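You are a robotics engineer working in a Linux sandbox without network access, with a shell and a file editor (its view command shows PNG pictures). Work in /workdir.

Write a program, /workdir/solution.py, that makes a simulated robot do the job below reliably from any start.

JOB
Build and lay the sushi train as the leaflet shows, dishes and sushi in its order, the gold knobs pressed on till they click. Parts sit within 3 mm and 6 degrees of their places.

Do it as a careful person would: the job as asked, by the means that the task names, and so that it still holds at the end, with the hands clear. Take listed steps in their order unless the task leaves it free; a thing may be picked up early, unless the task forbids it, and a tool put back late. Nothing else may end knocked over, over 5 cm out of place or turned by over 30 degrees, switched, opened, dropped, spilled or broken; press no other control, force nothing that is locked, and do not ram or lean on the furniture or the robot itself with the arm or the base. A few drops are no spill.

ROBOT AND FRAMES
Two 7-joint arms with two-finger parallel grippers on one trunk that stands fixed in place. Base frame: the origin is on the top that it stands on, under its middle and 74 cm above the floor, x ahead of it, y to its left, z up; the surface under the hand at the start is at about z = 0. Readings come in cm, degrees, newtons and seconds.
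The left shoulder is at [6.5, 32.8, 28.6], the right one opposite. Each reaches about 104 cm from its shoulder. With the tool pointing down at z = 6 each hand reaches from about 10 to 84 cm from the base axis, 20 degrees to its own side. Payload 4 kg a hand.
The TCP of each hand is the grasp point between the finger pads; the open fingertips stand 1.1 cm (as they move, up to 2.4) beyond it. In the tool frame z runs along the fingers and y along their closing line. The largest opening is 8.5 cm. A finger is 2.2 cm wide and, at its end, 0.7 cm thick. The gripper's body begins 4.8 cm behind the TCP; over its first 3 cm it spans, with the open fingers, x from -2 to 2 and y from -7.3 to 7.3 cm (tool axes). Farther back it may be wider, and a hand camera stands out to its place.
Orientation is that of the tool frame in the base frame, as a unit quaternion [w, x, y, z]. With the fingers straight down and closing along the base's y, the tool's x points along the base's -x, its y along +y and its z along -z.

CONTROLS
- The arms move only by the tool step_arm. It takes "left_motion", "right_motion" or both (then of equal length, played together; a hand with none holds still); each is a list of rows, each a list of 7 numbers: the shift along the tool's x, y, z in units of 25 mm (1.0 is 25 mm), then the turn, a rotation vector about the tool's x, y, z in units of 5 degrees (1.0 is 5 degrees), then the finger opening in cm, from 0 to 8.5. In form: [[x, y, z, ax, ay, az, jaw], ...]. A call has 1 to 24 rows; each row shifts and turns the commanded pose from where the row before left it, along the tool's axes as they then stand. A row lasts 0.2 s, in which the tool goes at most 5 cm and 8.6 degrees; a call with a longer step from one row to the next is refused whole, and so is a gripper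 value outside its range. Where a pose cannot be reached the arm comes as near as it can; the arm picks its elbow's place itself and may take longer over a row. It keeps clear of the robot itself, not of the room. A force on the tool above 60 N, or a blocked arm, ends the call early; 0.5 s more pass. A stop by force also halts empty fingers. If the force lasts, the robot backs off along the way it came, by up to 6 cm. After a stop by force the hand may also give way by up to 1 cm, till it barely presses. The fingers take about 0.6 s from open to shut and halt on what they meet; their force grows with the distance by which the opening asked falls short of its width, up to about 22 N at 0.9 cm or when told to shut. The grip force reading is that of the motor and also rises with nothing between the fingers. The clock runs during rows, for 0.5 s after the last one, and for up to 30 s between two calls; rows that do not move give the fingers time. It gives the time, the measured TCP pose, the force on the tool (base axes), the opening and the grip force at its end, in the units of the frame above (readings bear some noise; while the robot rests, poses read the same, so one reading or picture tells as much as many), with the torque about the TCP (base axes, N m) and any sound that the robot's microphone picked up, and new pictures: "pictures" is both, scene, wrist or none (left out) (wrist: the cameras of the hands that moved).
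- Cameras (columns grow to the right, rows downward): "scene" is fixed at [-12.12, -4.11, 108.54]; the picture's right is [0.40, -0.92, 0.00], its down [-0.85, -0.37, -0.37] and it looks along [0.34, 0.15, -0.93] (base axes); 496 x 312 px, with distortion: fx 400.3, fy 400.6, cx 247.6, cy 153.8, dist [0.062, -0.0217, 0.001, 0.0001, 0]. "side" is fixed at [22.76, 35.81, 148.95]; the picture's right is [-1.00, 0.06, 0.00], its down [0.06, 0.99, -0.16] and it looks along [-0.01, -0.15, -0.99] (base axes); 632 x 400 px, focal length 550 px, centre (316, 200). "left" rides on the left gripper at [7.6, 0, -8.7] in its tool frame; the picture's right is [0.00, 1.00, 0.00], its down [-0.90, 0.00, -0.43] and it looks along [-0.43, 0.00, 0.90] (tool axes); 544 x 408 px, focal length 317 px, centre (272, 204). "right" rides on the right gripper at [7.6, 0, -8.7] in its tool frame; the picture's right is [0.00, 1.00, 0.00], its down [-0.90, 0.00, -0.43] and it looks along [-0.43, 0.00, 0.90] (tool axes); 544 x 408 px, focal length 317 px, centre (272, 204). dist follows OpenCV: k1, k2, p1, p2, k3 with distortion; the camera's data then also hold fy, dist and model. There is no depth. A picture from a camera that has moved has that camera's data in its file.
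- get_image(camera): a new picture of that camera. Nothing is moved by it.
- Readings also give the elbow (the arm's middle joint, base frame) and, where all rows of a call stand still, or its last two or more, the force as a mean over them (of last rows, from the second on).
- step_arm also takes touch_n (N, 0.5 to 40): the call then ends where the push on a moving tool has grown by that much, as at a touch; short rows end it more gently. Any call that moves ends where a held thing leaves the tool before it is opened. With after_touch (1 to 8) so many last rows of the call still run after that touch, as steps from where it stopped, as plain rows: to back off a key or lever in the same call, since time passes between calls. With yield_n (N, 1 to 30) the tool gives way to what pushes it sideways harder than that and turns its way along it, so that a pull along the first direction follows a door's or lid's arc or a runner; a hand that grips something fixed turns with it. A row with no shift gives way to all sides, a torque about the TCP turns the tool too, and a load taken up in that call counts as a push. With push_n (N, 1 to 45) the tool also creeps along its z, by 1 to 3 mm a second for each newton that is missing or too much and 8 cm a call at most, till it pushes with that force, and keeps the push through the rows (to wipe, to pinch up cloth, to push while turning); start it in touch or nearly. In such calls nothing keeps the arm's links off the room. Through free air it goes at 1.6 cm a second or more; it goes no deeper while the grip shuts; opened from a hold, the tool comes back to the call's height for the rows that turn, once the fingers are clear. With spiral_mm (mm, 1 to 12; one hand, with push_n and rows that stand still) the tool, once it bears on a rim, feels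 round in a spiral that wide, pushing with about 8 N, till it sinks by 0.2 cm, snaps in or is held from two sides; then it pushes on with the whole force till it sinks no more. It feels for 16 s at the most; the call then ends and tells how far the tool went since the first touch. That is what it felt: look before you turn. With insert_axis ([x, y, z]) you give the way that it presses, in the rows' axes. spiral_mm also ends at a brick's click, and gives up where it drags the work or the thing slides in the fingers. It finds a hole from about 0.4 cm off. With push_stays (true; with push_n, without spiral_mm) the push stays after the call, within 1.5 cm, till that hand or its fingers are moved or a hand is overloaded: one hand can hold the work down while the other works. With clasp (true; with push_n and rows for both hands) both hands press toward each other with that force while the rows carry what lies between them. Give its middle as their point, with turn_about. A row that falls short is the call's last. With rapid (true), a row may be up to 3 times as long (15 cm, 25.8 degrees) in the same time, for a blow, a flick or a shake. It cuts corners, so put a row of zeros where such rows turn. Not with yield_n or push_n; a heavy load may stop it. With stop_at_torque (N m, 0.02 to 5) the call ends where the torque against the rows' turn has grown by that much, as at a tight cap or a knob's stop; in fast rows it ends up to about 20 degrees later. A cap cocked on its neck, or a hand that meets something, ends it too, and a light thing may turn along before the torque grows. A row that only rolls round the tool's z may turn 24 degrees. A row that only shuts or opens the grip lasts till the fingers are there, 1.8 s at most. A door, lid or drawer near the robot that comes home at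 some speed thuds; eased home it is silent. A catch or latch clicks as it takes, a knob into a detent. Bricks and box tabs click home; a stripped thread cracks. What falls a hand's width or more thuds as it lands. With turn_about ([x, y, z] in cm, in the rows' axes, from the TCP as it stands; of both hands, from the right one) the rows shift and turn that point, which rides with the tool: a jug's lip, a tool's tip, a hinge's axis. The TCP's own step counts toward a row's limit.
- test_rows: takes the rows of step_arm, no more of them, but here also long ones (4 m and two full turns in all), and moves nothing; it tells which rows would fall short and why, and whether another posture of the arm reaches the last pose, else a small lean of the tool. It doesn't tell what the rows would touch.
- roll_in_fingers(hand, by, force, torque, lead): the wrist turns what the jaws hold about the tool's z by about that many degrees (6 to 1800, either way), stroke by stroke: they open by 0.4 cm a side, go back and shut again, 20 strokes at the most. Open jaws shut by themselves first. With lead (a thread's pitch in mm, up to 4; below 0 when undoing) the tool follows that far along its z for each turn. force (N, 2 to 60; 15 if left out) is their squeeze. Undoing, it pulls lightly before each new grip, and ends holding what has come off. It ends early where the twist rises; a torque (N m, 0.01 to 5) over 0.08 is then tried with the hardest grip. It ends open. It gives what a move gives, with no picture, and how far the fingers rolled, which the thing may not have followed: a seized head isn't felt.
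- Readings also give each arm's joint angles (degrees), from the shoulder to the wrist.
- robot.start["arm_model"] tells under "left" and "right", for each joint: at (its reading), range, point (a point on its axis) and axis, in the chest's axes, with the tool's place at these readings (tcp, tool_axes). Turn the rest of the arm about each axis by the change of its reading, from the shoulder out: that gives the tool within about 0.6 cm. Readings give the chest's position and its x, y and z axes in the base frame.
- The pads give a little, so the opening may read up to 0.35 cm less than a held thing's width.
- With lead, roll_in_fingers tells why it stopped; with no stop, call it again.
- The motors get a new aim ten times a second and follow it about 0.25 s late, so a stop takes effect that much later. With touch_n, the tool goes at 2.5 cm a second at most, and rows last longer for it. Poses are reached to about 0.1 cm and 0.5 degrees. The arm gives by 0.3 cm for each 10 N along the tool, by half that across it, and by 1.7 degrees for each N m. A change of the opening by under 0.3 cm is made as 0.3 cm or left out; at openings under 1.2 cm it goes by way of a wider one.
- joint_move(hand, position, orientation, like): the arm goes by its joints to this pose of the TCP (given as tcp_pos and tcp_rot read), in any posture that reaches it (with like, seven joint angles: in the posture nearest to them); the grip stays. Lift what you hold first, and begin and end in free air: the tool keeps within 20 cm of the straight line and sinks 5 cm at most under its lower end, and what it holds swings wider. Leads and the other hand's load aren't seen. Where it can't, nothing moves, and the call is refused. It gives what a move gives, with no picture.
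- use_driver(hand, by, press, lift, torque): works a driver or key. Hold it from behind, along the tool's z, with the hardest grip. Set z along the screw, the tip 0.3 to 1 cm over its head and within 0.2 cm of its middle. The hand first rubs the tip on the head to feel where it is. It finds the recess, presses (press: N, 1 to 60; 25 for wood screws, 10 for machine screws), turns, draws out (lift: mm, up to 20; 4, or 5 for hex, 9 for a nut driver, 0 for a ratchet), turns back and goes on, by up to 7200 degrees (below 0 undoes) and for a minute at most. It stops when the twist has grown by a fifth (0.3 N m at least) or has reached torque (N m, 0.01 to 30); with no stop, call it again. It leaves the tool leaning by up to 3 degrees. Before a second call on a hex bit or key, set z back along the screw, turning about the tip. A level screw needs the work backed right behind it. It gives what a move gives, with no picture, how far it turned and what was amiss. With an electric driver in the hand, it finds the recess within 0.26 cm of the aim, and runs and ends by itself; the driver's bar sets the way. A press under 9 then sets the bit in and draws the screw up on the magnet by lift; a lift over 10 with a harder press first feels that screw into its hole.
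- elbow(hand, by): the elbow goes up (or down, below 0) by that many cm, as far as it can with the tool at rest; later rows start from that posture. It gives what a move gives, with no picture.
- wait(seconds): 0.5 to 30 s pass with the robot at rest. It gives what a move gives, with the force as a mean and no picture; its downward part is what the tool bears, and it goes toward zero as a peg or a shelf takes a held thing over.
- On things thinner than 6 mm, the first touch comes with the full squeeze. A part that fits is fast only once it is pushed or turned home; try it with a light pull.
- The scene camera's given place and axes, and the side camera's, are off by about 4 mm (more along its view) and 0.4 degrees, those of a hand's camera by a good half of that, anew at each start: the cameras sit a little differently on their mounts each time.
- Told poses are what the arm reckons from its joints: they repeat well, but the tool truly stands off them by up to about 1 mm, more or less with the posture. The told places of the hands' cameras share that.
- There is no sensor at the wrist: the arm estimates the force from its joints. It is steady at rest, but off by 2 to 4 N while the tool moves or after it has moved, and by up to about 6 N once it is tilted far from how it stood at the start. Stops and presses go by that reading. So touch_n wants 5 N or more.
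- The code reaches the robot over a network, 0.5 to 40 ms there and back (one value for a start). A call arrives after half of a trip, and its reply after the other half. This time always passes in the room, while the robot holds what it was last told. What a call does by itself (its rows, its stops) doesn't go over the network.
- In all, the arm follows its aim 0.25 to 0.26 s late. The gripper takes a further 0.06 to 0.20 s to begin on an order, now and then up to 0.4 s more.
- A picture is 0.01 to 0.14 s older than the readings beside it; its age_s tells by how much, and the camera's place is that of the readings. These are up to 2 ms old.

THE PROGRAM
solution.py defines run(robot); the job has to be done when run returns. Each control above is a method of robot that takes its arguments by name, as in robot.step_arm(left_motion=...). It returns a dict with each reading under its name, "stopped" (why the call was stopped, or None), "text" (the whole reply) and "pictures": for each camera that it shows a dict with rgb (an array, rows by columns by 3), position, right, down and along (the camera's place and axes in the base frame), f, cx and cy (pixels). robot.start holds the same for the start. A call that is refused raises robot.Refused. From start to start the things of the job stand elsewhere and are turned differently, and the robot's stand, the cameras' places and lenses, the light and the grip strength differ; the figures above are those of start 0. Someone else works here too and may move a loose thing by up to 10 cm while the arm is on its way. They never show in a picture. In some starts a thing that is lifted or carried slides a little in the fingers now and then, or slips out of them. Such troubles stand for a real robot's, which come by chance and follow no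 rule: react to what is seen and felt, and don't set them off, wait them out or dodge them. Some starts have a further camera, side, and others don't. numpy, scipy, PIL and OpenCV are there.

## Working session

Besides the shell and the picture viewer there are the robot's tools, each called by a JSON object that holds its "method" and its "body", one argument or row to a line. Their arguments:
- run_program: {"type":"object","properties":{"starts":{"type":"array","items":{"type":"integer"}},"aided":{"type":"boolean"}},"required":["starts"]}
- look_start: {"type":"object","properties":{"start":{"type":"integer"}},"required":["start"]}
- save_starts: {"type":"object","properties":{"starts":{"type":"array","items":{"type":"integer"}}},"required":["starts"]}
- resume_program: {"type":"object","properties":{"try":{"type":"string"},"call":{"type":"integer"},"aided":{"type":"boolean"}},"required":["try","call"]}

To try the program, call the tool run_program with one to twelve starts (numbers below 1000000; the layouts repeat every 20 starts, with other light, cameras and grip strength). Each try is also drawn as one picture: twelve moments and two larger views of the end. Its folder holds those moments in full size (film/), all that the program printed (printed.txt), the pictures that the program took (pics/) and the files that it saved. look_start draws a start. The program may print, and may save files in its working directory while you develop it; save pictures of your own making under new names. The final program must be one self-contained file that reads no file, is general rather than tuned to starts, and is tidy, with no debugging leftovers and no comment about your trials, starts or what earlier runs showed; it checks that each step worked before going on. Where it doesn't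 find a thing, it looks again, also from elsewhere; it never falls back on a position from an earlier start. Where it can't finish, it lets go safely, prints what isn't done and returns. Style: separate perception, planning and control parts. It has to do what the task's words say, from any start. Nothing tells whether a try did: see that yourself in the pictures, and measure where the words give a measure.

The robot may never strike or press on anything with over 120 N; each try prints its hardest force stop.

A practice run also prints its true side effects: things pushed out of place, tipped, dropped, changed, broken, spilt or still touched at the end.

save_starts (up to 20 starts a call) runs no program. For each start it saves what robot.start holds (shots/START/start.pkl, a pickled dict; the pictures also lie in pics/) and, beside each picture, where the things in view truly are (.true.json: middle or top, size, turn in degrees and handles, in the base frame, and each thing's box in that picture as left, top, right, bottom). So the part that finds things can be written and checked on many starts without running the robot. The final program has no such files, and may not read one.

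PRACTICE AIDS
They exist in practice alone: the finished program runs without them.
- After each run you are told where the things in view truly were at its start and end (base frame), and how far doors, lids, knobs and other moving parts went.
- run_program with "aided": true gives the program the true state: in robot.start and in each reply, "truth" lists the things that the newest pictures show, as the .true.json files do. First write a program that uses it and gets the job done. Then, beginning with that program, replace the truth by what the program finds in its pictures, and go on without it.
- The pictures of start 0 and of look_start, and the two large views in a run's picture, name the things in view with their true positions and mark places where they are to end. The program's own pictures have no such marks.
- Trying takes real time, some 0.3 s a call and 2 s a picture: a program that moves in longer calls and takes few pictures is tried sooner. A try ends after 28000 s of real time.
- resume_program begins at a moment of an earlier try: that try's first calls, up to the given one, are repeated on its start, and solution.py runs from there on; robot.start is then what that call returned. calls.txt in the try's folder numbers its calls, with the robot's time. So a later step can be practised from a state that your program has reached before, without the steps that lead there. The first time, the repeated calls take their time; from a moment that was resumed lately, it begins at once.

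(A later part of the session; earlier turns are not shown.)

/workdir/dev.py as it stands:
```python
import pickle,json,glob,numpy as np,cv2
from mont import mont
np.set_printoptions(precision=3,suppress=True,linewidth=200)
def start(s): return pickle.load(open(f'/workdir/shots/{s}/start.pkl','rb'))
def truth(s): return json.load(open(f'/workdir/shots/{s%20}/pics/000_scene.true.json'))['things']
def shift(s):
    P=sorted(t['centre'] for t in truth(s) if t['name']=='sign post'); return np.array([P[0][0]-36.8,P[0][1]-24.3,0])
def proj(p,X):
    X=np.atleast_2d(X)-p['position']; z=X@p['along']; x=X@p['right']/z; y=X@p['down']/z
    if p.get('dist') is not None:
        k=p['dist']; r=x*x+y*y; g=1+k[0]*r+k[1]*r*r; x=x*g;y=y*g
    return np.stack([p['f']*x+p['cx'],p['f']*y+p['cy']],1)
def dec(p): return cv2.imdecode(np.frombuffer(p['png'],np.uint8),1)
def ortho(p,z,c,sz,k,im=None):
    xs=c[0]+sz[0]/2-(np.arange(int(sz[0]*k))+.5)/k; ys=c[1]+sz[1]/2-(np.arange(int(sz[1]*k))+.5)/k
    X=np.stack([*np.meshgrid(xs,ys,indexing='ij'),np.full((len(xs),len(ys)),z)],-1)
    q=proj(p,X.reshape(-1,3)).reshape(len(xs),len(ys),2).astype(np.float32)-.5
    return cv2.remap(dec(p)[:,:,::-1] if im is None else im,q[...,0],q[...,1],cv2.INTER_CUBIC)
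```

{"method": "run_program", "body": {
  "starts": [102,103,104,111,112,113,117,118,119,100,114,105],
  "aided": true
}}

```text
start 102: the program ran to its end; ended at 956 s after 512 calls; force stops 0; side effects: none; picture: runs/033_start102/film.png
truly, at the start (base frame, cm): mini soy flask middle [20.9, 9.4, 3.5], turned -149.0 degrees; sign post middle [36.8, 40.5, 7.1], turned -90.0 degrees; red post sleeve middle [41.7, 42.1, 3.2], turned 32.0 degrees; sign post middle [36.8, 34.3, 7.1], turned -90.0 degrees; red post sleeve middle [34.6, 46.6, 0.9], turned 0.0 degrees; slip-on sushi sign middle [50.0, 33.5, 3.8], turned 5.0 degrees; red footed dish middle [46.9, -33.7, 1.7], turned -7.0 degrees; egg nigiri middle [36.3, -25.0, 2.5], turned -164.0 degrees; blue footed dish middle [17.5, -29.4, 1.1], turned 25.0 degrees; carrot nigiri middle [41.2, -15.9, 2.5], turned 86.0 degrees; white footed dish middle [45.0, -3.0, 2.4], turned -152.0 degrees; seaweed roll middle [35.9, -19.8, 2.5], turned 44.0 degrees; green footed dish middle [25.6, -13.6, 2.4], turned 10.0 degrees; beetroot nigiri middle [47.4, 6.9, 2.5], turned 55.0 degrees; black footed dish middle [19.2, -4.4, 2.4], turned 15.0 degrees; cucumber nigiri middle [45.5, -18.6, 2.5], turned -124.0 degrees
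truly, at the end (base frame, cm): mini soy flask middle [33.8, 6.0, 7.5], turned -150.0 degrees; sign post middle [33.8, 13.8, 11.1], turned -105.0 degrees; red post sleeve middle [33.8, -1.8, 9.0], turned -18.0 degrees; sign post middle [33.8, -1.8, 11.1], turned 163.0 degrees; red post sleeve middle [33.8, 13.8, 9.0], turned -54.0 degrees; slip-on sushi sign middle [33.8, 6.0, 12.8], turned 90.0 degrees; red footed dish middle [33.8, 18.7, 6.9], turned 91.0 degrees; egg nigiri middle [33.7, 18.8, 7.8], turned -90.0 degrees; blue footed dish middle [28.6, 12.0, 6.9], turned -155.0 degrees; carrot nigiri middle [28.7, 12.1, 7.8], turned 90.0 degrees; white footed dish middle [28.5, 6.0, 6.9], turned -3.0 degrees; seaweed roll middle [28.6, 6.0, 7.8], turned 43.0 degrees; green footed dish middle [28.6, 0.0, 6.9], turned 144.0 degrees; beetroot nigiri middle [28.6, 0.0, 7.8], turned 90.0 degrees; black footed dish middle [33.8, -6.7, 6.9], turned -88.0 degrees; cucumber nigiri middle [33.8, -6.6, 7.8], turned -90.0 degrees
the sushi train is built and laid

start 103: the program ran to its end; ended at 1180 s after 607 calls; force stops 0; side effects: none; picture: runs/033_start103/film.png
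truly, at the start (base frame, cm): mini soy flask middle [16.3, 22.4, 1.0], turned 91.0 degrees; sign post middle [36.8, 30.5, 7.1], turned -90.0 degrees; red post sleeve middle [31.1, 36.1, 1.5], turned 169.0 degrees; sign post middle [36.8, 24.3, 7.1], turned -90.0 degrees; red post sleeve middle [36.2, 38.7, 0.9], turned 171.0 degrees; slip-on sushi sign middle [48.3, 24.3, 4.0], turned -153.0 degrees; red footed dish middle [45.7, -39.5, 2.4], turned -102.0 degrees; egg nigiri middle [44.3, -32.1, 2.5], turned -15.0 degrees; blue footed dish middle [20.9, -36.9, 2.4], turned 156.0 degrees; carrot nigiri middle [49.8, -11.0, 0.6], turned 91.0 degrees; white footed dish middle [32.8, -24.5, 2.4], turned -90.0 degrees; seaweed roll middle [50.7, -31.7, 0.9], turned -92.0 degrees; green footed dish middle [22.1, -19.4, 2.4], turned 179.0 degrees; beetroot nigiri middle [44.3, -18.1, 2.5], turned -68.0 degrees; black footed dish middle [19.3, -42.8, 2.4], turned 100.0 degrees; cucumber nigiri middle [42.7, -29.0, 2.5], turned 8.0 degrees
truly, at the end (base frame, cm): mini soy flask middle [33.7, -4.0, 7.5], turned 53.0 degrees; sign post middle [33.8, 3.8, 11.1], turned -165.0 degrees; red post sleeve middle [33.8, -11.8, 9.0], turned 5.0 degrees; sign post middle [33.8, -11.8, 11.1], turned -165.0 degrees; red post sleeve middle [33.7, 3.8, 9.0], turned 29.0 degrees; slip-on sushi sign middle [33.7, -4.0, 12.8], turned -90.0 degrees; red footed dish middle [33.8, 8.7, 6.9], turned -165.0 degrees; egg nigiri middle [33.8, 8.6, 7.8], turned -90.0 degrees; blue footed dish middle [28.6, 2.0, 6.9], turned -55.0 degrees; carrot nigiri middle [28.5, 2.0, 7.8], turned -90.0 degrees; white footed dish middle [28.6, -4.0, 6.9], turned 108.0 degrees; seaweed roll middle [28.6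, -4.1, 7.8], turned -49.0 degrees; green footed dish middle [28.5, -10.0, 6.9], turned -90.0 degrees; beetroot nigiri middle [28.6, -10.0, 7.8], turned 90.0 degrees; black footed dish middle [33.8, -16.8, 6.9], turned 71.0 degrees; cucumber nigiri middle [33.8, -16.6, 7.8], turned -90.0 degrees
carrot sushi: the carrot sushi has slid in the fingers
the sushi train is built and laid

start 104: the program ran to its end; ended at 1035 s after 535 calls; force stops 0; side effects: none; picture: runs/033_start104/film.png
truly, at the start (base frame, cm): mini soy flask middle [20.5, 41.1, 3.5], turned -100.0 degrees; sign post middle [31.8, 45.5, 7.1], turned -90.0 degrees; red post sleeve middle [32.8, 34.6, 3.2], turned -75.0 degrees; sign post middle [31.8, 39.3, 7.1], turned -90.0 degrees; red post sleeve middle [30.6, 42.8, 3.2], turned -168.0 degrees; slip-on sushi sign middle [32.2, 53.2, 0.8], turned 177.0 degrees; red footed dish middle [32.6, -16.7, 2.4], turned -78.0 degrees; egg nigiri middle [27.7, -26.5, 2.5], turned 49.0 degrees; blue footed dish middle [12.5, -5.2, 1.1], turned 48.0 degrees; carrot nigiri middle [40.7, -4.7, 2.5], turned 25.0 degrees; white footed dish middle [27.8, -9.5, 2.4], turned -90.0 degrees; seaweed roll middle [42.3, -24.5, 2.5], turned -24.0 degrees; green footed dish middle [12.5, -24.8, 1.1], turned -1.0 degrees; beetroot nigiri middle [39.2, 5.5, 2.5], turned -14.0 degrees; black footed dish middle [21.8, -9.3, 2.4], turned -96.0 degrees; cucumber nigiri middle [38.2, -14.1, 2.5], turned 130.0 degrees
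truly, at the end (base frame, cm): mini soy flask middle [28.6, 11.1, 7.5], turned 155.0 degrees; sign post middle [28.7, 18.8, 11.1], turned 166.0 degrees; red post sleeve middle [28.7, 3.2, 9.0], turned -102.0 degrees; sign post middle [28.7, 3.2, 11.1], turned -105.0 degrees; red post sleeve middle [28.7, 18.8, 9.0], turned 17.0 degrees; slip-on sushi sign middle [28.7, 11.0, 12.8], turned -90.0 degrees; red footed dish middle [28.8, 23.7, 6.9], turned -79.0 degrees; egg nigiri middle [28.9, 23.7, 7.8], turned 90.0 degrees; blue footed dish middle [23.6, 17.1, 6.9], turned -149.0 degrees; carrot nigiri middle [23.4, 16.9, 7.8], turned 90.0 degrees; white footed dish middle [23.5, 11.1, 6.9], turned 30.0 degrees; seaweed roll middle [23.5, 10.9, 7.8], turned 126.0 degrees; green footed dish middle [23.6, 5.0, 6.9], turned 137.0 degrees; beetroot nigiri middle [23.5, 5.0, 7.8], turned 89.0 degrees; black footed dish middle [28.8, -1.8, 6.9], turned -171.0 degrees; cucumber nigiri middle [28.7, -1.7, 7.8], turned -90.0 degrees
the sushi train is built and laid

start 111: the program ran to its end; ended at 1185 s after 617 calls; force stops 0; side effects: none; picture: runs/033_start111/film.png
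truly, at the start (base frame, cm): mini soy flask middle [22.7, 11.0, 3.5], turned -142.0 degrees; sign post middle [36.8, 30.5, 7.1], turned -90.0 degrees; red post sleeve middle [30.3, 30.5, 3.2], turned -90.0 degrees; sign post middle [36.8, 24.3, 7.1], turned -90.0 degrees; red post sleeve middle [34.3, 37.4, 0.9], turned -28.0 degrees; slip-on sushi sign middle [48.4, 29.8, 4.0], turned -39.0 degrees; red footed dish middle [48.3, -39.6, 2.4], turned -42.0 degrees; egg nigiri middle [38.6, -32.2, 2.5], turned -53.0 degrees; blue footed dish middle [24.7, -43.9, 1.6], turned 174.0 degrees; carrot nigiri middle [35.0, -24.0, 2.5], turned 42.0 degrees; white footed dish middle [45.2, -24.0, 2.4], turned 124.0 degrees; seaweed roll middle [37.0, -41.4, 2.5], turned 75.0 degrees; green footed dish middle [20.7, -37.1, 2.4], turned 26.0 degrees; beetroot nigiri middle [46.5, -5.6, 2.5], turned 167.0 degrees; black footed dish middle [21.4, -7.5, 2.4], turned -62.0 degrees; cucumber nigiri middle [41.7, -44.9, 0.6], turned 0.0 degrees
truly, at the end (base frame, cm): mini soy flask middle [33.8, -4.1, 7.5], turned -171.0 degrees; sign post middle [33.8, -11.8, 11.1], turned -149.0 degrees; red post sleeve middle [33.8, -11.8, 9.0], turned 119.0 degrees; red post sleeve middle [33.8, 3.7, 9.0], turned -72.0 degrees; slip-on sushi sign middle [33.7, -4.0, 12.8], turned 90.0 degrees; red footed dish middle [33.7, 8.7, 6.9], turned -86.0 degrees; egg nigiri middle [33.9, 8.7, 7.8], turned 90.0 degrees; blue footed dish middle [28.6, 2.0, 6.9], turned -134.0 degrees; carrot nigiri middle [28.6, 2.0, 7.8], turned 90.0 degrees; white footed dish middle [28.6, -4.1, 6.9], turned -115.0 degrees; seaweed roll middle [28.5, -4.1, 7.8], turned 164.0 degrees; green footed dish middle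 [28.6, -10.0, 6.9], turned 180.0 degrees; beetroot nigiri middle [28.6, -10.0, 7.8], turned -90.0 degrees; black footed dish middle [33.8, -16.8, 6.9], turned 119.0 degrees; cucumber nigiri middle [33.9, -16.7, 7.8], turned -90.0 degrees; gold post knob middle [33.8, 3.8, 16.4], turned -18.0 degrees
right post: the right post has slipped out of the fingers
right post: the right post is not where it was seen
sign: the sign has slid in the fingers
white dish: the white dish has slid in the fingers
the sushi train is built and laid

start 112: the program ran to its end; ended at 1165 s after 611 calls; force stops 0; side effects: none; picture: runs/033_start112/film.png
truly, at the start (base frame, cm): mini soy flask middle [24.9, 34.8, 3.5], turned -134.0 degrees; sign post middle [36.8, 30.5, 7.1], turned -90.0 degrees; red post sleeve middle [37.2, 36.1, 1.5], turned -179.0 degrees; sign post middle [36.8, 24.3, 7.1], turned -90.0 degrees; red post sleeve middle [33.8, 28.7, 3.2], turned -8.0 degrees; slip-on sushi sign middle [51.9, 25.1, 1.7], turned 34.0 degrees; red footed dish middle [44.5, -36.5, 2.4], turned -151.0 degrees; egg nigiri middle [28.2, -45.5, 0.6], turned 0.0 degrees; blue footed dish middle [20.0, -21.7, 2.4], turned -157.0 degrees; carrot nigiri middle [42.2, -21.9, 2.5], turned 167.0 degrees; white footed dish middle [32.8, -24.5, 2.4], turned -90.0 degrees; seaweed roll middle [46.5, -44.0, 0.8], turned 156.0 degrees; green footed dish middle [20.0, -38.5, 2.4], turned 50.0 degrees; beetroot nigiri middle [45.7, -6.0, 2.5], turned -53.0 degrees; black footed dish middle [19.9, -30.5, 2.4], turned 108.0 degrees; cucumber nigiri middle [44.0, -30.8, 2.5], turned 53.0 degrees
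truly, at the end (base frame, cm): mini soy flask middle [33.7, -4.0, 7.5], turned -123.0 degrees; sign post middle [33.7, 3.8, 11.1], turned -149.0 degrees; red post sleeve middle [33.7, 3.8, 9.0], turned 66.0 degrees; sign post middle [33.8, -11.8, 11.1], turned -164.0 degrees; red post sleeve middle [33.7, -11.8, 9.0], turned -17.0 degrees; slip-on sushi sign middle [33.7, -4.0, 12.8], turned 90.0 degrees; red footed dish middle [33.6, 8.7, 6.9], turned 149.0 degrees; egg nigiri middle [33.7, 8.7, 7.8], turned 90.0 degrees; blue footed dish middle [28.5, 1.9, 6.9], turned 76.0 degrees; carrot nigiri middle [28.4, 2.0, 7.8], turned -90.0 degrees; white footed dish middle [28.5, -4.1, 6.9], turned -75.0 degrees; seaweed roll middle [28.6, -4.0, 7.8], turned -130.0 degrees; green footed dish middle [28.6, -10.1, 6.9], turned -130.0 degrees; beetroot nigiri middle [28.6, -10.0, 7.8], turned -90.0 degrees; black footed dish middle [33.9, -16.7, 6.9], turned 93.0 degrees; cucumber nigiri middle [33.8, -16.7, 7.8], turned 91.0 degrees
left sleeve: the left sleeve has slipped out of the fingers
left sleeve: the left sleeve has slipped out of the fingers
sign: the sign has slipped out of the fingers
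white dish: the white dish does not go into its place
the sushi train is built and laid

start 113: the program ran to its end; ended at 1062 s after 536 calls; force stops 0; side effects: none; picture: runs/033_start113/film.png
truly, at the start (base frame, cm): mini soy flask middle [14.1, 17.2, 0.9], turned -132.0 degrees; sign post middle [36.8, 30.5, 7.1], turned -90.0 degrees; red post sleeve middle [44.2, 36.2, 1.5], turned 144.0 degrees; sign post middle [36.8, 24.3, 7.1], turned -90.0 degrees; red post sleeve middle [38.1, 37.1, 0.9], turned -1.0 degrees; slip-on sushi sign middle [50.2, 23.6, 1.8], turned 28.0 degrees; red footed dish middle [42.9, -30.1, 2.4], turned 160.0 degrees; egg nigiri middle [31.6, -30.2, 2.5], turned -95.0 degrees; blue footed dish middle [22.4, 3.7, 2.4], turned 99.0 degrees; carrot nigiri middle [47.8, -20.2, 2.5], turned -93.0 degrees; white footed dish middle [29.4, -23.7, 2.4], turned 47.0 degrees; seaweed roll middle [37.3, -31.4, 2.5], turned 30.0 degrees; green footed dish middle [19.5, -26.9, 2.4], turned 107.0 degrees; beetroot nigiri middle [45.2, -14.7, 2.5], turned 24.0 degrees; black footed dish middle [16.7, -5.6, 0.7], turned 104.0 degrees; cucumber nigiri middle [45.8, -42.5, 2.5], turned -10.0 degrees
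truly, at the end (base frame, cm): mini soy flask middle [33.7, -4.0, 7.5], turned -58.0 degrees; sign post middle [33.8, -11.8, 11.1], turned -106.0 degrees; red post sleeve middle [33.8, -11.7, 9.0], turned 126.0 degrees; sign post middle [33.8, 3.8, 11.1], turned -93.0 degrees; red post sleeve middle [33.8, 3.8, 9.0], turned -162.0 degrees; slip-on sushi sign middle [33.8, -3.9, 12.8], turned 90.0 degrees; red footed dish middle [33.8, 8.7, 6.9], turned 160.0 degrees; egg nigiri middle [33.8, 8.8, 7.8], turned 90.0 degrees; blue footed dish middle [28.6, 2.0, 6.9], turned 100.0 degrees; carrot nigiri middle [28.6, 2.0, 7.8], turned -91.0 degrees; white footed dish middle [28.6, -4.0, 6.9], turned 92.0 degrees; seaweed roll middle [28.6, -4.0, 7.8], turned 165.0 degrees; green footed dish middle [28.6, -10.0, 6.9], turned -29.0 degrees; beetroot nigiri middle [28.6, -10.0, 7.8], turned 89.0 degrees; black footed dish middle [33.7, -16.7, 6.9], turned 59.0 degrees; cucumber nigiri middle [33.8, -16.7, 7.8], turned 90.0 degrees
the sushi train is built and laid

start 117: the program ran to its end; ended at 1340 s after 619 calls; force stops 0; side effects: none; picture: runs/033_start117/film.png
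truly, at the start (base frame, cm): mini soy flask middle [11.9, 20.0, 1.8], turned 149.0 degrees; sign post middle [31.8, 35.5, 7.1], turned -90.0 degrees; red post sleeve middle [25.5, 38.9, 3.2], turned 29.0 degrees; sign post middle [31.8, 29.3, 7.1], turned -90.0 degrees; red post sleeve middle [28.8, 42.8, 0.9], turned -166.0 degrees; slip-on sushi sign middle [25.1, 32.6, 4.0], turned -180.0 degrees; red footed dish middle [39.8, -33.8, 2.4], turned -18.0 degrees; blue footed dish middle [15.0, -35.5, 2.4], turned 142.0 degrees; carrot nigiri middle [42.4, 3.9, 2.5], turned -82.0 degrees; white footed dish middle [41.6, -20.2, 2.4], turned 51.0 degrees; seaweed roll middle [45.9, -26.7, 0.9], turned -90.0 degrees; green footed dish middle [19.2, -28.2, 2.4], turned 154.0 degrees; beetroot nigiri middle [38.8, -4.5, 2.5], turned 172.0 degrees; black footed dish middle [13.0, -14.9, 1.7], turned -58.0 degrees; cucumber nigiri middle [41.2, -39.5, 0.8], turned 156.0 degrees; gold post knob middle [39.5, 8.1, 2.8], turned 54.0 degrees
truly, at the end (base frame, cm): sign post middle [28.8, 8.8, 11.1], turned 179.0 degrees; red post sleeve middle [28.7, -6.8, 9.0], turned -124.0 degrees; sign post middle [28.7, -6.8, 11.1], turned -91.0 degrees; red post sleeve middle [28.8, 8.8, 9.0], turned 137.0 degrees; slip-on sushi sign middle [28.7, 1.0, 12.8], turned 90.0 degrees; red footed dish middle [28.8, 13.7, 6.9], turned 147.0 degrees; blue footed dish middle [23.6, 7.0, 6.9], turned -8.0 degrees; white footed dish middle [23.5, 1.0, 6.9], turned -39.0 degrees; seaweed roll middle [40.0, -26.3, 2.5], turned 93.0 degrees; green footed dish middle [23.6, -5.0, 6.9], turned 16.0 degrees; beetroot nigiri middle [38.8, -4.5, 2.5], turned 172.0 degrees; black footed dish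 middle [28.7, -11.6, 6.9], turned -60.0 degrees; gold post knob middle [28.7, -6.8, 16.4], turned -7.0 degrees; gold post knob middle [28.8, 8.8, 16.4], turned -45.0 degrees; oval slatted counter middle [28.8, 1.0, 4.6], turned -90.0 degrees; sushi train kit board middle [28.8, 1.0, 1.7], turned -90.0 degrees
soy flask: no way to get at the soy flask
soy flask: no way to get at the soy flask
soy flask: no way to get at the soy flask
soy flask: no way to get at the soy flask
soy flask: no way to get at the soy flask
soy flask: no way to get at the soy flask
soy flask: no way to get at the soy flask
soy flask: no way to get at the soy flask
soy flask: the soy flask is not where it was seen
soy flask: the soy flask is not where it was seen
trying another posture, as no clear route for the right hand
trying another posture, as no clear route for the right hand
trying another posture, as no clear route for the right hand
black dish: no way to set the black dish down
roll sushi: no clear route for the right hand
roll sushi: no clear route for the right hand
roll sushi: no clear route for the right hand
roll sushi: no clear route for the right hand
roll sushi: no clear route for the right hand
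roll sushi: no clear route for the right hand
roll sushi: no clear route for the right hand
roll sushi: no clear route for the right hand
roll sushi: no clear route for the right hand
roll sushi: no clear route for the right hand
roll sushi: no clear route for the right hand
roll sushi: no clear route for the right hand
roll sushi: no clear route for the right hand
roll sushi: no clear route for the right hand
roll sushi: no clear route for the right hand
roll sushi: no clear route for the right hand
roll sushi: no clear route for the right hand
roll sushi: no clear route for the right hand
giving up: Setback('the roll sushi could not be put in its place')
while withdrawing: no clear route for the right hand
not done: roll sushi, beetroot sushi, cucumber sushi

start 118: the program ran to its end; ended at 1040 s after 548 calls; force stops 0; side effects: none; picture: runs/033_start118/film.png
truly, at the start (base frame, cm): mini soy flask middle [22.3, 38.8, 1.0], turned 10.0 degrees; sign post middle [36.8, 30.5, 7.1], turned -90.0 degrees; red post sleeve middle [33.3, 28.1, 3.2], turned 116.0 degrees; sign post middle [36.8, 24.3, 7.1], turned -90.0 degrees; red post sleeve middle [39.0, 38.5, 0.9], turned 161.0 degrees; slip-on sushi sign middle [44.8, 26.4, 4.0], turned 77.0 degrees; red footed dish middle [45.0, -30.7, 2.4], turned -5.0 degrees; egg nigiri middle [43.2, -44.1, 0.6], turned 0.0 degrees; blue footed dish middle [16.5, -30.9, 0.7], turned -63.0 degrees; carrot nigiri middle [40.6, -24.0, 2.5], turned -109.0 degrees; white footed dish middle [32.8, -24.5, 2.4], turned -90.0 degrees; seaweed roll middle [35.7, -30.3, 2.5], turned -129.0 degrees; green footed dish middle [21.9, -44.3, 1.1], turned 23.0 degrees; beetroot nigiri middle [45.4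, -11.3, 2.5], turned -62.0 degrees; black footed dish middle [18.1, -18.6, 1.7], turned 93.0 degrees; cucumber nigiri middle [38.6, -38.4, 2.5], turned -130.0 degrees
truly, at the end (base frame, cm): mini soy flask middle [33.7, -4.0, 7.5], turned -28.0 degrees; sign post middle [33.8, 3.8, 11.1], turned -103.0 degrees; red post sleeve middle [33.8, -11.8, 9.0], turned 35.0 degrees; sign post middle [33.8, -11.8, 11.1], turned -88.0 degrees; red post sleeve middle [33.8, 3.8, 9.0], turned 147.0 degrees; slip-on sushi sign middle [33.8, -4.0, 12.8], turned 90.0 degrees; red footed dish middle [33.7, 8.7, 6.9], turned -64.0 degrees; egg nigiri middle [33.8, 8.7, 7.8], turned -90.0 degrees; blue footed dish middle [28.5, 1.9, 6.9], turned 147.0 degrees; carrot nigiri middle [28.6, 2.1, 7.8], turned -90.0 degrees; white footed dish middle [28.6, -4.0, 6.9], turned -30.0 degrees; seaweed roll middle [28.5, -4.1, 7.8], turned -113.0 degrees; green footed dish middle [28.7, -10.0, 6.9], turned -86.0 degrees; beetroot nigiri middle [28.7, -10.0, 7.8], turned 91.0 degrees; black footed dish middle [33.9, -16.7, 6.9], turned 102.0 degrees; cucumber nigiri middle [33.8, -16.7, 7.8], turned 90.0 degrees
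the sushi train is built and laid

start 119: the program ran to its end; ended at 977 s after 495 calls; force stops 0; side effects: none; picture: runs/033_start119/film.png
truly, at the start (base frame, cm): mini soy flask middle [19.1, -17.1, 3.5], turned -178.0 degrees; sign post middle [36.8, 30.5, 7.1], turned -90.0 degrees; red post sleeve middle [36.6, 27.4, 3.2], turned 46.0 degrees; sign post middle [36.8, 24.3, 7.1], turned -90.0 degrees; red post sleeve middle [41.1, 34.2, 3.2], turned -64.0 degrees; slip-on sushi sign middle [48.2, 24.2, 4.0], turned 37.0 degrees; red footed dish middle [42.8, -44.0, 1.5], turned -30.0 degrees; egg nigiri middle [50.1, -31.5, 0.8], turned -144.0 degrees; blue footed dish middle [19.0, -8.5, 2.4], turned 127.0 degrees; carrot nigiri middle [45.4, -7.1, 2.5], turned -58.0 degrees; white footed dish middle [32.5, -22.7, 2.4], turned -4.0 degrees; seaweed roll middle [43.8, -31.4, 2.5], turned 95.0 degrees; green footed dish middle [19.1, -28.0, 2.4], turned 31.0 degrees; beetroot nigiri middle [46.4, -20.1, 2.5], turned 62.0 degrees; black footed dish middle [23.6, -34.5, 2.4], turned 180.0 degrees; cucumber nigiri middle [29.1, -42.0, 2.5], turned -134.0 degrees
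truly, at the end (base frame, cm): mini soy flask middle [33.8, -4.0, 7.5], turned -148.0 degrees; sign post middle [33.8, 3.8, 11.1], turned -62.0 degrees; red post sleeve middle [33.8, 3.8, 9.0], turned 22.0 degrees; sign post middle [33.8, -11.8, 11.1], turned -130.0 degrees; red post sleeve middle [33.8, -11.8, 9.0], turned -44.0 degrees; slip-on sushi sign middle [33.8, -4.0, 12.8], turned -90.0 degrees; red footed dish middle [33.8, 8.7, 6.9], turned -24.0 degrees; egg nigiri middle [33.9, 8.7, 7.8], turned 90.0 degrees; blue footed dish middle [28.6, 2.0, 6.9], turned -82.0 degrees; carrot nigiri middle [28.7, 2.0, 7.8], turned -90.0 degrees; white footed dish middle [28.6, -4.0, 6.9], turned 71.0 degrees; seaweed roll middle [28.6, -4.0, 7.8], turned -100.0 degrees; green footed dish middle [28.5, -10.0, 6.9], turned -105.0 degrees; beetroot nigiri middle [28.6, -10.0, 7.8], turned 90.0 degrees; black footed dish middle [33.8, -16.8, 6.9], turned 135.0 degrees; cucumber nigiri middle [33.9, -16.6, 7.8], turned -90.0 degrees
right sleeve: the right sleeve is not where it was seen
the sushi train is built and laid

start 100: the program ran to its end; ended at 912 s after 472 calls; force stops 0; side effects: none; picture: runs/033_start100/film.png
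truly, at the start (base frame, cm): mini soy flask middle [22.0, 12.5, 3.5], turned 50.0 degrees; sign post middle [36.8, 40.5, 7.1], turned -90.0 degrees; red post sleeve middle [40.2, 43.0, 3.2], turned 179.0 degrees; sign post middle [36.8, 34.3, 7.1], turned -90.0 degrees; red post sleeve middle [33.7, 44.8, 3.2], turned 67.0 degrees; slip-on sushi sign middle [46.1, 43.0, 4.0], turned -104.0 degrees; red footed dish middle [31.9, -26.0, 2.4], turned 104.0 degrees; egg nigiri middle [38.8, -21.7, 2.5], turned -145.0 degrees; blue footed dish middle [17.5, -0.4, 1.1], turned -70.0 degrees; carrot nigiri middle [46.7, -7.0, 2.5], turned 169.0 degrees; white footed dish middle [37.8, -14.7, 2.4], turned -131.0 degrees; seaweed roll middle [48.4, -28.8, 2.5], turned -65.0 degrees; green footed dish middle [24.3, -14.0, 2.4], turned -7.0 degrees; beetroot nigiri middle [43.9, -16.0, 2.5], turned -13.0 degrees; black footed dish middle [18.1, -18.9, 1.7], turned -149.0 degrees; cucumber nigiri middle [43.5, -28.9, 2.5], turned 76.0 degrees
truly, at the end (base frame, cm): mini soy flask middle [33.8, 6.1, 7.5], turned 35.0 degrees; sign post middle [33.8, -1.8, 11.1], turned -103.0 degrees; red post sleeve middle [33.8, 13.8, 9.0], turned 71.0 degrees; sign post middle [33.8, 13.8, 11.1], turned -90.0 degrees; red post sleeve middle [33.8, -1.8, 9.0], turned 54.0 degrees; slip-on sushi sign middle [33.8, 6.0, 12.8], turned -90.0 degrees; red footed dish middle [33.8, 18.8, 6.9], turned -136.0 degrees; egg nigiri middle [33.8, 18.8, 7.8], turned 90.0 degrees; blue footed dish middle [28.6, 12.1, 6.9], turned -28.0 degrees; carrot nigiri middle [28.6, 12.1, 7.8], turned -89.0 degrees; white footed dish middle [28.7, 6.0, 6.9], turned 3.0 degrees; seaweed roll middle [28.7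, 6.0, 7.8], turned 69.0 degrees; green footed dish middle [28.6, 0.0, 6.9], turned 113.0 degrees; beetroot nigiri middle [28.6, -0.1, 7.8], turned 90.0 degrees; black footed dish middle [33.9, -6.7, 6.9], turned 101.0 degrees; cucumber nigiri middle [33.8, -6.6, 7.8], turned -90.0 degrees
the sushi train is built and laid

start 114: the program ran to its end; ended at 1082 s after 537 calls; force stops 0; side effects: none; picture: runs/033_start114/film.png
truly, at the start (base frame, cm): mini soy flask middle [14.8, -4.4, 3.5], turned 99.0 degrees; sign post middle [31.8, 30.5, 7.1], turned -90.0 degrees; red post sleeve middle [42.6, 25.7, 3.2], turned 110.0 degrees; sign post middle [31.8, 24.3, 7.1], turned -90.0 degrees; red post sleeve middle [36.2, 21.3, 3.2], turned -17.0 degrees; slip-on sushi sign middle [39.3, 23.5, 4.0], turned -90.0 degrees; red footed dish middle [26.7, -38.0, 2.4], turned 81.0 degrees; egg nigiri middle [36.6, -41.8, 2.5], turned 12.0 degrees; blue footed dish middle [13.1, -19.0, 1.7], turned 78.0 degrees; carrot nigiri middle [35.4, -27.0, 2.5], turned -75.0 degrees; white footed dish middle [27.8, -24.5, 2.4], turned -90.0 degrees; seaweed roll middle [43.6, -28.7, 2.5], turned 113.0 degrees; green footed dish middle [15.9, -35.5, 2.4], turned -81.0 degrees; beetroot nigiri middle [40.9, -22.0, 2.5], turned 58.0 degrees; black footed dish middle [12.6, -10.0, 1.1], turned 163.0 degrees; cucumber nigiri middle [43.4, -34.9, 2.5], turned 161.0 degrees
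truly, at the end (base frame, cm): mini soy flask middle [28.8, -4.0, 7.5], turned 129.0 degrees; sign post middle [28.8, 3.8, 11.1], turned -151.0 degrees; red post sleeve middle [28.8, 3.8, 9.0], turned 4.0 degrees; sign post middle [28.8, -11.8, 11.1], turned -167.0 degrees; red post sleeve middle [28.8, -11.8, 9.0], turned 162.0 degrees; slip-on sushi sign middle [28.8, -4.0, 12.8], turned -90.0 degrees; red footed dish middle [28.9, 8.8, 6.9], turned 141.0 degrees; egg nigiri middle [28.8, 8.7, 7.8], turned 90.0 degrees; blue footed dish middle [23.6, 1.9, 6.9], turned -106.0 degrees; carrot nigiri middle [23.5, 2.0, 7.8], turned 90.0 degrees; white footed dish middle [23.5, -4.0, 6.9], turned -120.0 degrees; seaweed roll middle [23.6, -4.0, 7.8], turned -142.0 degrees; green footed dish middle [23.6, -10.0, 6.9], turned 84.0 degrees; beetroot nigiri middle [23.7, -9.9, 7.8], turned 89.0 degrees; black footed dish middle [28.8, -16.6, 6.9], turned 122.0 degrees; cucumber nigiri middle [28.8, -16.7, 7.8], turned -91.0 degrees
green dish: no way to set the green dish down
the sushi train is built and laid

start 105: the program ran to its end; ended at 2069 s after 735 calls; force stops 0; side effects: none; picture: runs/033_start105/film.png
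truly, at the start (base frame, cm): mini soy flask middle [18.6, 27.3, 3.5], turned -132.0 degrees; sign post middle [31.8, 30.5, 7.1], turned -90.0 degrees; red post sleeve middle [26.8, 34.1, 3.2], turned -75.0 degrees; sign post middle [31.8, 24.3, 7.1], turned -90.0 degrees; red post sleeve middle [34.0, 20.3, 3.2], turned -90.0 degrees; slip-on sushi sign middle [39.8, 33.6, 4.0], turned -49.0 degrees; red footed dish middle [40.1, -37.2, 2.4], turned -70.0 degrees; egg nigiri middle [38.0, -43.9, 0.8], turned 8.0 degrees; blue footed dish middle [14.2, -22.4, 2.4], turned 175.0 degrees; carrot nigiri middle [40.9, -26.4, 2.5], turned -110.0 degrees; white footed dish middle [40.2, -9.1, 2.4], turned -65.0 degrees; seaweed roll middle [41.7, -42.3, 2.5], turned 129.0 degrees; green footed dish middle [14.5, -31.1, 2.4], turned 54.0 degrees; beetroot nigiri middle [28.2, -25.1, 2.5], turned -54.0 degrees; black footed dish middle [17.2, -14.4, 2.4], turned -91.0 degrees; cucumber nigiri middle [31.9, -40.5, 2.5], turned 0.0 degrees
truly, at the end (base frame, cm): mini soy flask middle [18.6, 27.3, 3.5], turned -132.0 degrees; sign post middle [31.8, 30.5, 7.1], turned -90.0 degrees; red post sleeve middle [26.8, 34.1, 3.2], turned -75.0 degrees; sign post middle [31.8, 24.3, 7.1], turned -90.0 degrees; red post sleeve middle [34.0, 20.3, 3.2], turned -90.0 degrees; slip-on sushi sign middle [39.8, 33.6, 4.0], turned -49.0 degrees; red footed dish middle [40.1, -37.2, 2.4], turned -70.0 degrees; egg nigiri middle [38.0, -43.9, 0.8], turned 8.0 degrees; blue footed dish middle [14.2, -22.4, 2.4], turned 175.0 degrees; carrot nigiri middle [40.9, -26.4, 2.5], turned -110.0 degrees; white footed dish middle [40.2, -9.1, 2.4], turned -65.0 degrees; seaweed roll middle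 [22.3, -37.4, 2.5], turned -178.0 degrees; green footed dish middle [14.5, -31.1, 2.4], turned 54.0 degrees; beetroot nigiri middle [28.2, -25.1, 2.5], turned -54.0 degrees; black footed dish middle [17.2, -14.4, 2.4], turned -91.0 degrees; cucumber nigiri middle [31.9, -40.5, 2.5], turned 0.0 degrees
soy flask: the soy flask is not where it was seen
soy flask: the soy flask is not found
soy flask: the soy flask is not where it was seen
soy flask: the soy flask is not found
soy flask: the soy flask is not where it was seen
soy flask: the soy flask is not found
soy flask: the soy flask is not where it was seen
soy flask: the soy flask is not found
soy flask: the soy flask is not where it was seen
soy flask: the soy flask is not found
soy flask: the soy flask is not where it was seen
soy flask: the soy flask is not found
soy flask: the soy flask is not where it was seen
soy flask: the soy flask is not found
soy flask: the soy flask is not where it was seen
soy flask: the soy flask is not found
soy flask: the soy flask is not where it was seen
soy flask: the soy flask is not found
giving up: Setback('the soy flask could not be put in its place')
not done: soy flask, left post, right post, left sleeve, right sleeve, sign, left knob, right knob, red dish, blue dish, white dish, green dish, black dish, egg sushi, carrot sushi, roll sushi, beetroot sushi, cucumber sushi
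```

```bash
cd /workdir && export OMP_NUM_THREADS=1; head -12 runs/033_start105/events.txt | cut -c1-200; echo; head -30 runs/033_start117/events.txt | cut -c1-200; grep -h '! \|detour' runs/033*/events.txt | grep -v snap | cut -c1-200; tail -qn1 runs/033*/events.txt | tr '\n' ';'; python3 lg.py 033_start105 6 7 8 9 10 11
```

```text
  61.2 site [28.84 -4.02 -0.  ] -0.03 []
  85.8 inspect soy flask [ 12.22 -38.93   2.45] 42 #11
  85.8 pick soy flask right [ 12.22 -38.93   2.45] tilt 42 lean 2 open 1.6 #12
 101.8    got 1.52 4.2
 116.1    lower 0.08 F [0.0, 0.6, 2.4]  
 131.0 ## soy flask: the soy flask is not where it was seen
 131.0 search ['soy flask'] #16
 286.4 ## soy flask: the soy flask is not found
 286.4 search ['soy flask'] #41
 351.7 ## soy flask: the soy flask is not where it was seen
 351.7 search ['soy flask'] #52
 508.4 ## soy flask: the soy flask is not found

  49.2 site [28.85  0.97 -0.  ] -0.04 [('soy flask', 90), ('left sleeve', 90), ('sign', None), ('black dish', 66), ('egg sushi', 90), ('roll sushi', 90)]
  49.2 search ['sign'] #10
 162.1 inspect soy flask [ 3.62 30.68  2.69] 90 #24
 162.1 ## soy flask: no way to get at the soy flask
 178.3 inspect soy flask [ 3.42 29.2   2.65] 101 #26
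 178.3 ## soy flask: no way to get at the soy flask
 208.2 inspect soy flask [ 3.31 29.22  2.65] 101 #28
 208.2 ## soy flask: no way to get at the soy flask
 235.4 inspect soy flask [ 3.33 29.21  2.69] 90 #30
 235.4 ## soy flask: no way to get at the soy flask
 262.8 inspect soy flask [ 3.3  29.25  2.65] 101 #32
 262.8 ## soy flask: no way to get at the soy flask
 290.0 inspect soy flask [ 3.5  29.21  2.65] 101 #34
 290.0 ## soy flask: no way to get at the soy flask
 317.3 inspect soy flask [ 3.32 29.26  2.65] 101 #36
 317.3 ## soy flask: no way to get at the soy flask
 342.6 inspect soy flask [ 3.47 29.34  2.65] 101 #38
 342.6 ## soy flask: no way to get at the soy flask
 366.0 ## soy flask: the soy flask is not where it was seen
 366.0 search ['soy flask'] #41
 373.2 ## soy flask: the soy flask is not where it was seen
 373.2 search ['soy flask'] #42
 435.0 inspect soy flask [-16.94  19.13   1.8 ] 0 #52
 435.0 pick soy flask right [-16.94  19.13   1.8 ] tilt 0 lean 10 open 1.6 #53
 447.4    got 1.99 18.0
 455.6    lower 0.28 F [-0.7, -0.4, 0.2] stop 
 458.9    sits soy flask True (array([0.08, 0.03]), np.float64(0.0)) #56 cpu64
 476.8 inspect left post [ 3.01 34.51  7.1 ] 0 #58
 476.8 pick left post left [ 3.01 34.51  7.1 ] tilt 0 lean 0 open 1.6 #59
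 489.5    got 1.01 30.7
 152.8    ! joint_move stopped (left hand): the held thing left the tool; the commanded pose is now the measured one None
 207.7    ! joint_move stopped (left hand): the held thing left the tool; the commanded pose is now the measured one None
 236.5    ! joint_move stopped (left hand): the held thing left the tool; the commanded pose is now the measured one None
 384.0    ! joint_move stopped (right hand): the held thing left the tool; the commanded pose is now the measured one None
 790.5    detour? 1.0 left None [ 49.  -3.   1. 115.   0.  68.  -3.] [-21.   1.   0. 123.  -0.  56.  22.]
 912.0 end 297 MB 128 shots; 955.6 end 315 MB 137 shots;1180.3 end 316 MB 149 shots;1035.2 end 328 MB 137 shots;2069.4 end 297 MB 329 shots;1184.7 end 318 MB 154 shots;1165.0 end 312 MB 152 shots;1062.0 end 330 MB 134 shots;1082.3 end 331 MB 136 shots;1339.8 end 338 MB 161 shots;1039.9 end 342 MB 140 shots; 977.3 end 341 MB 134 shots;
```

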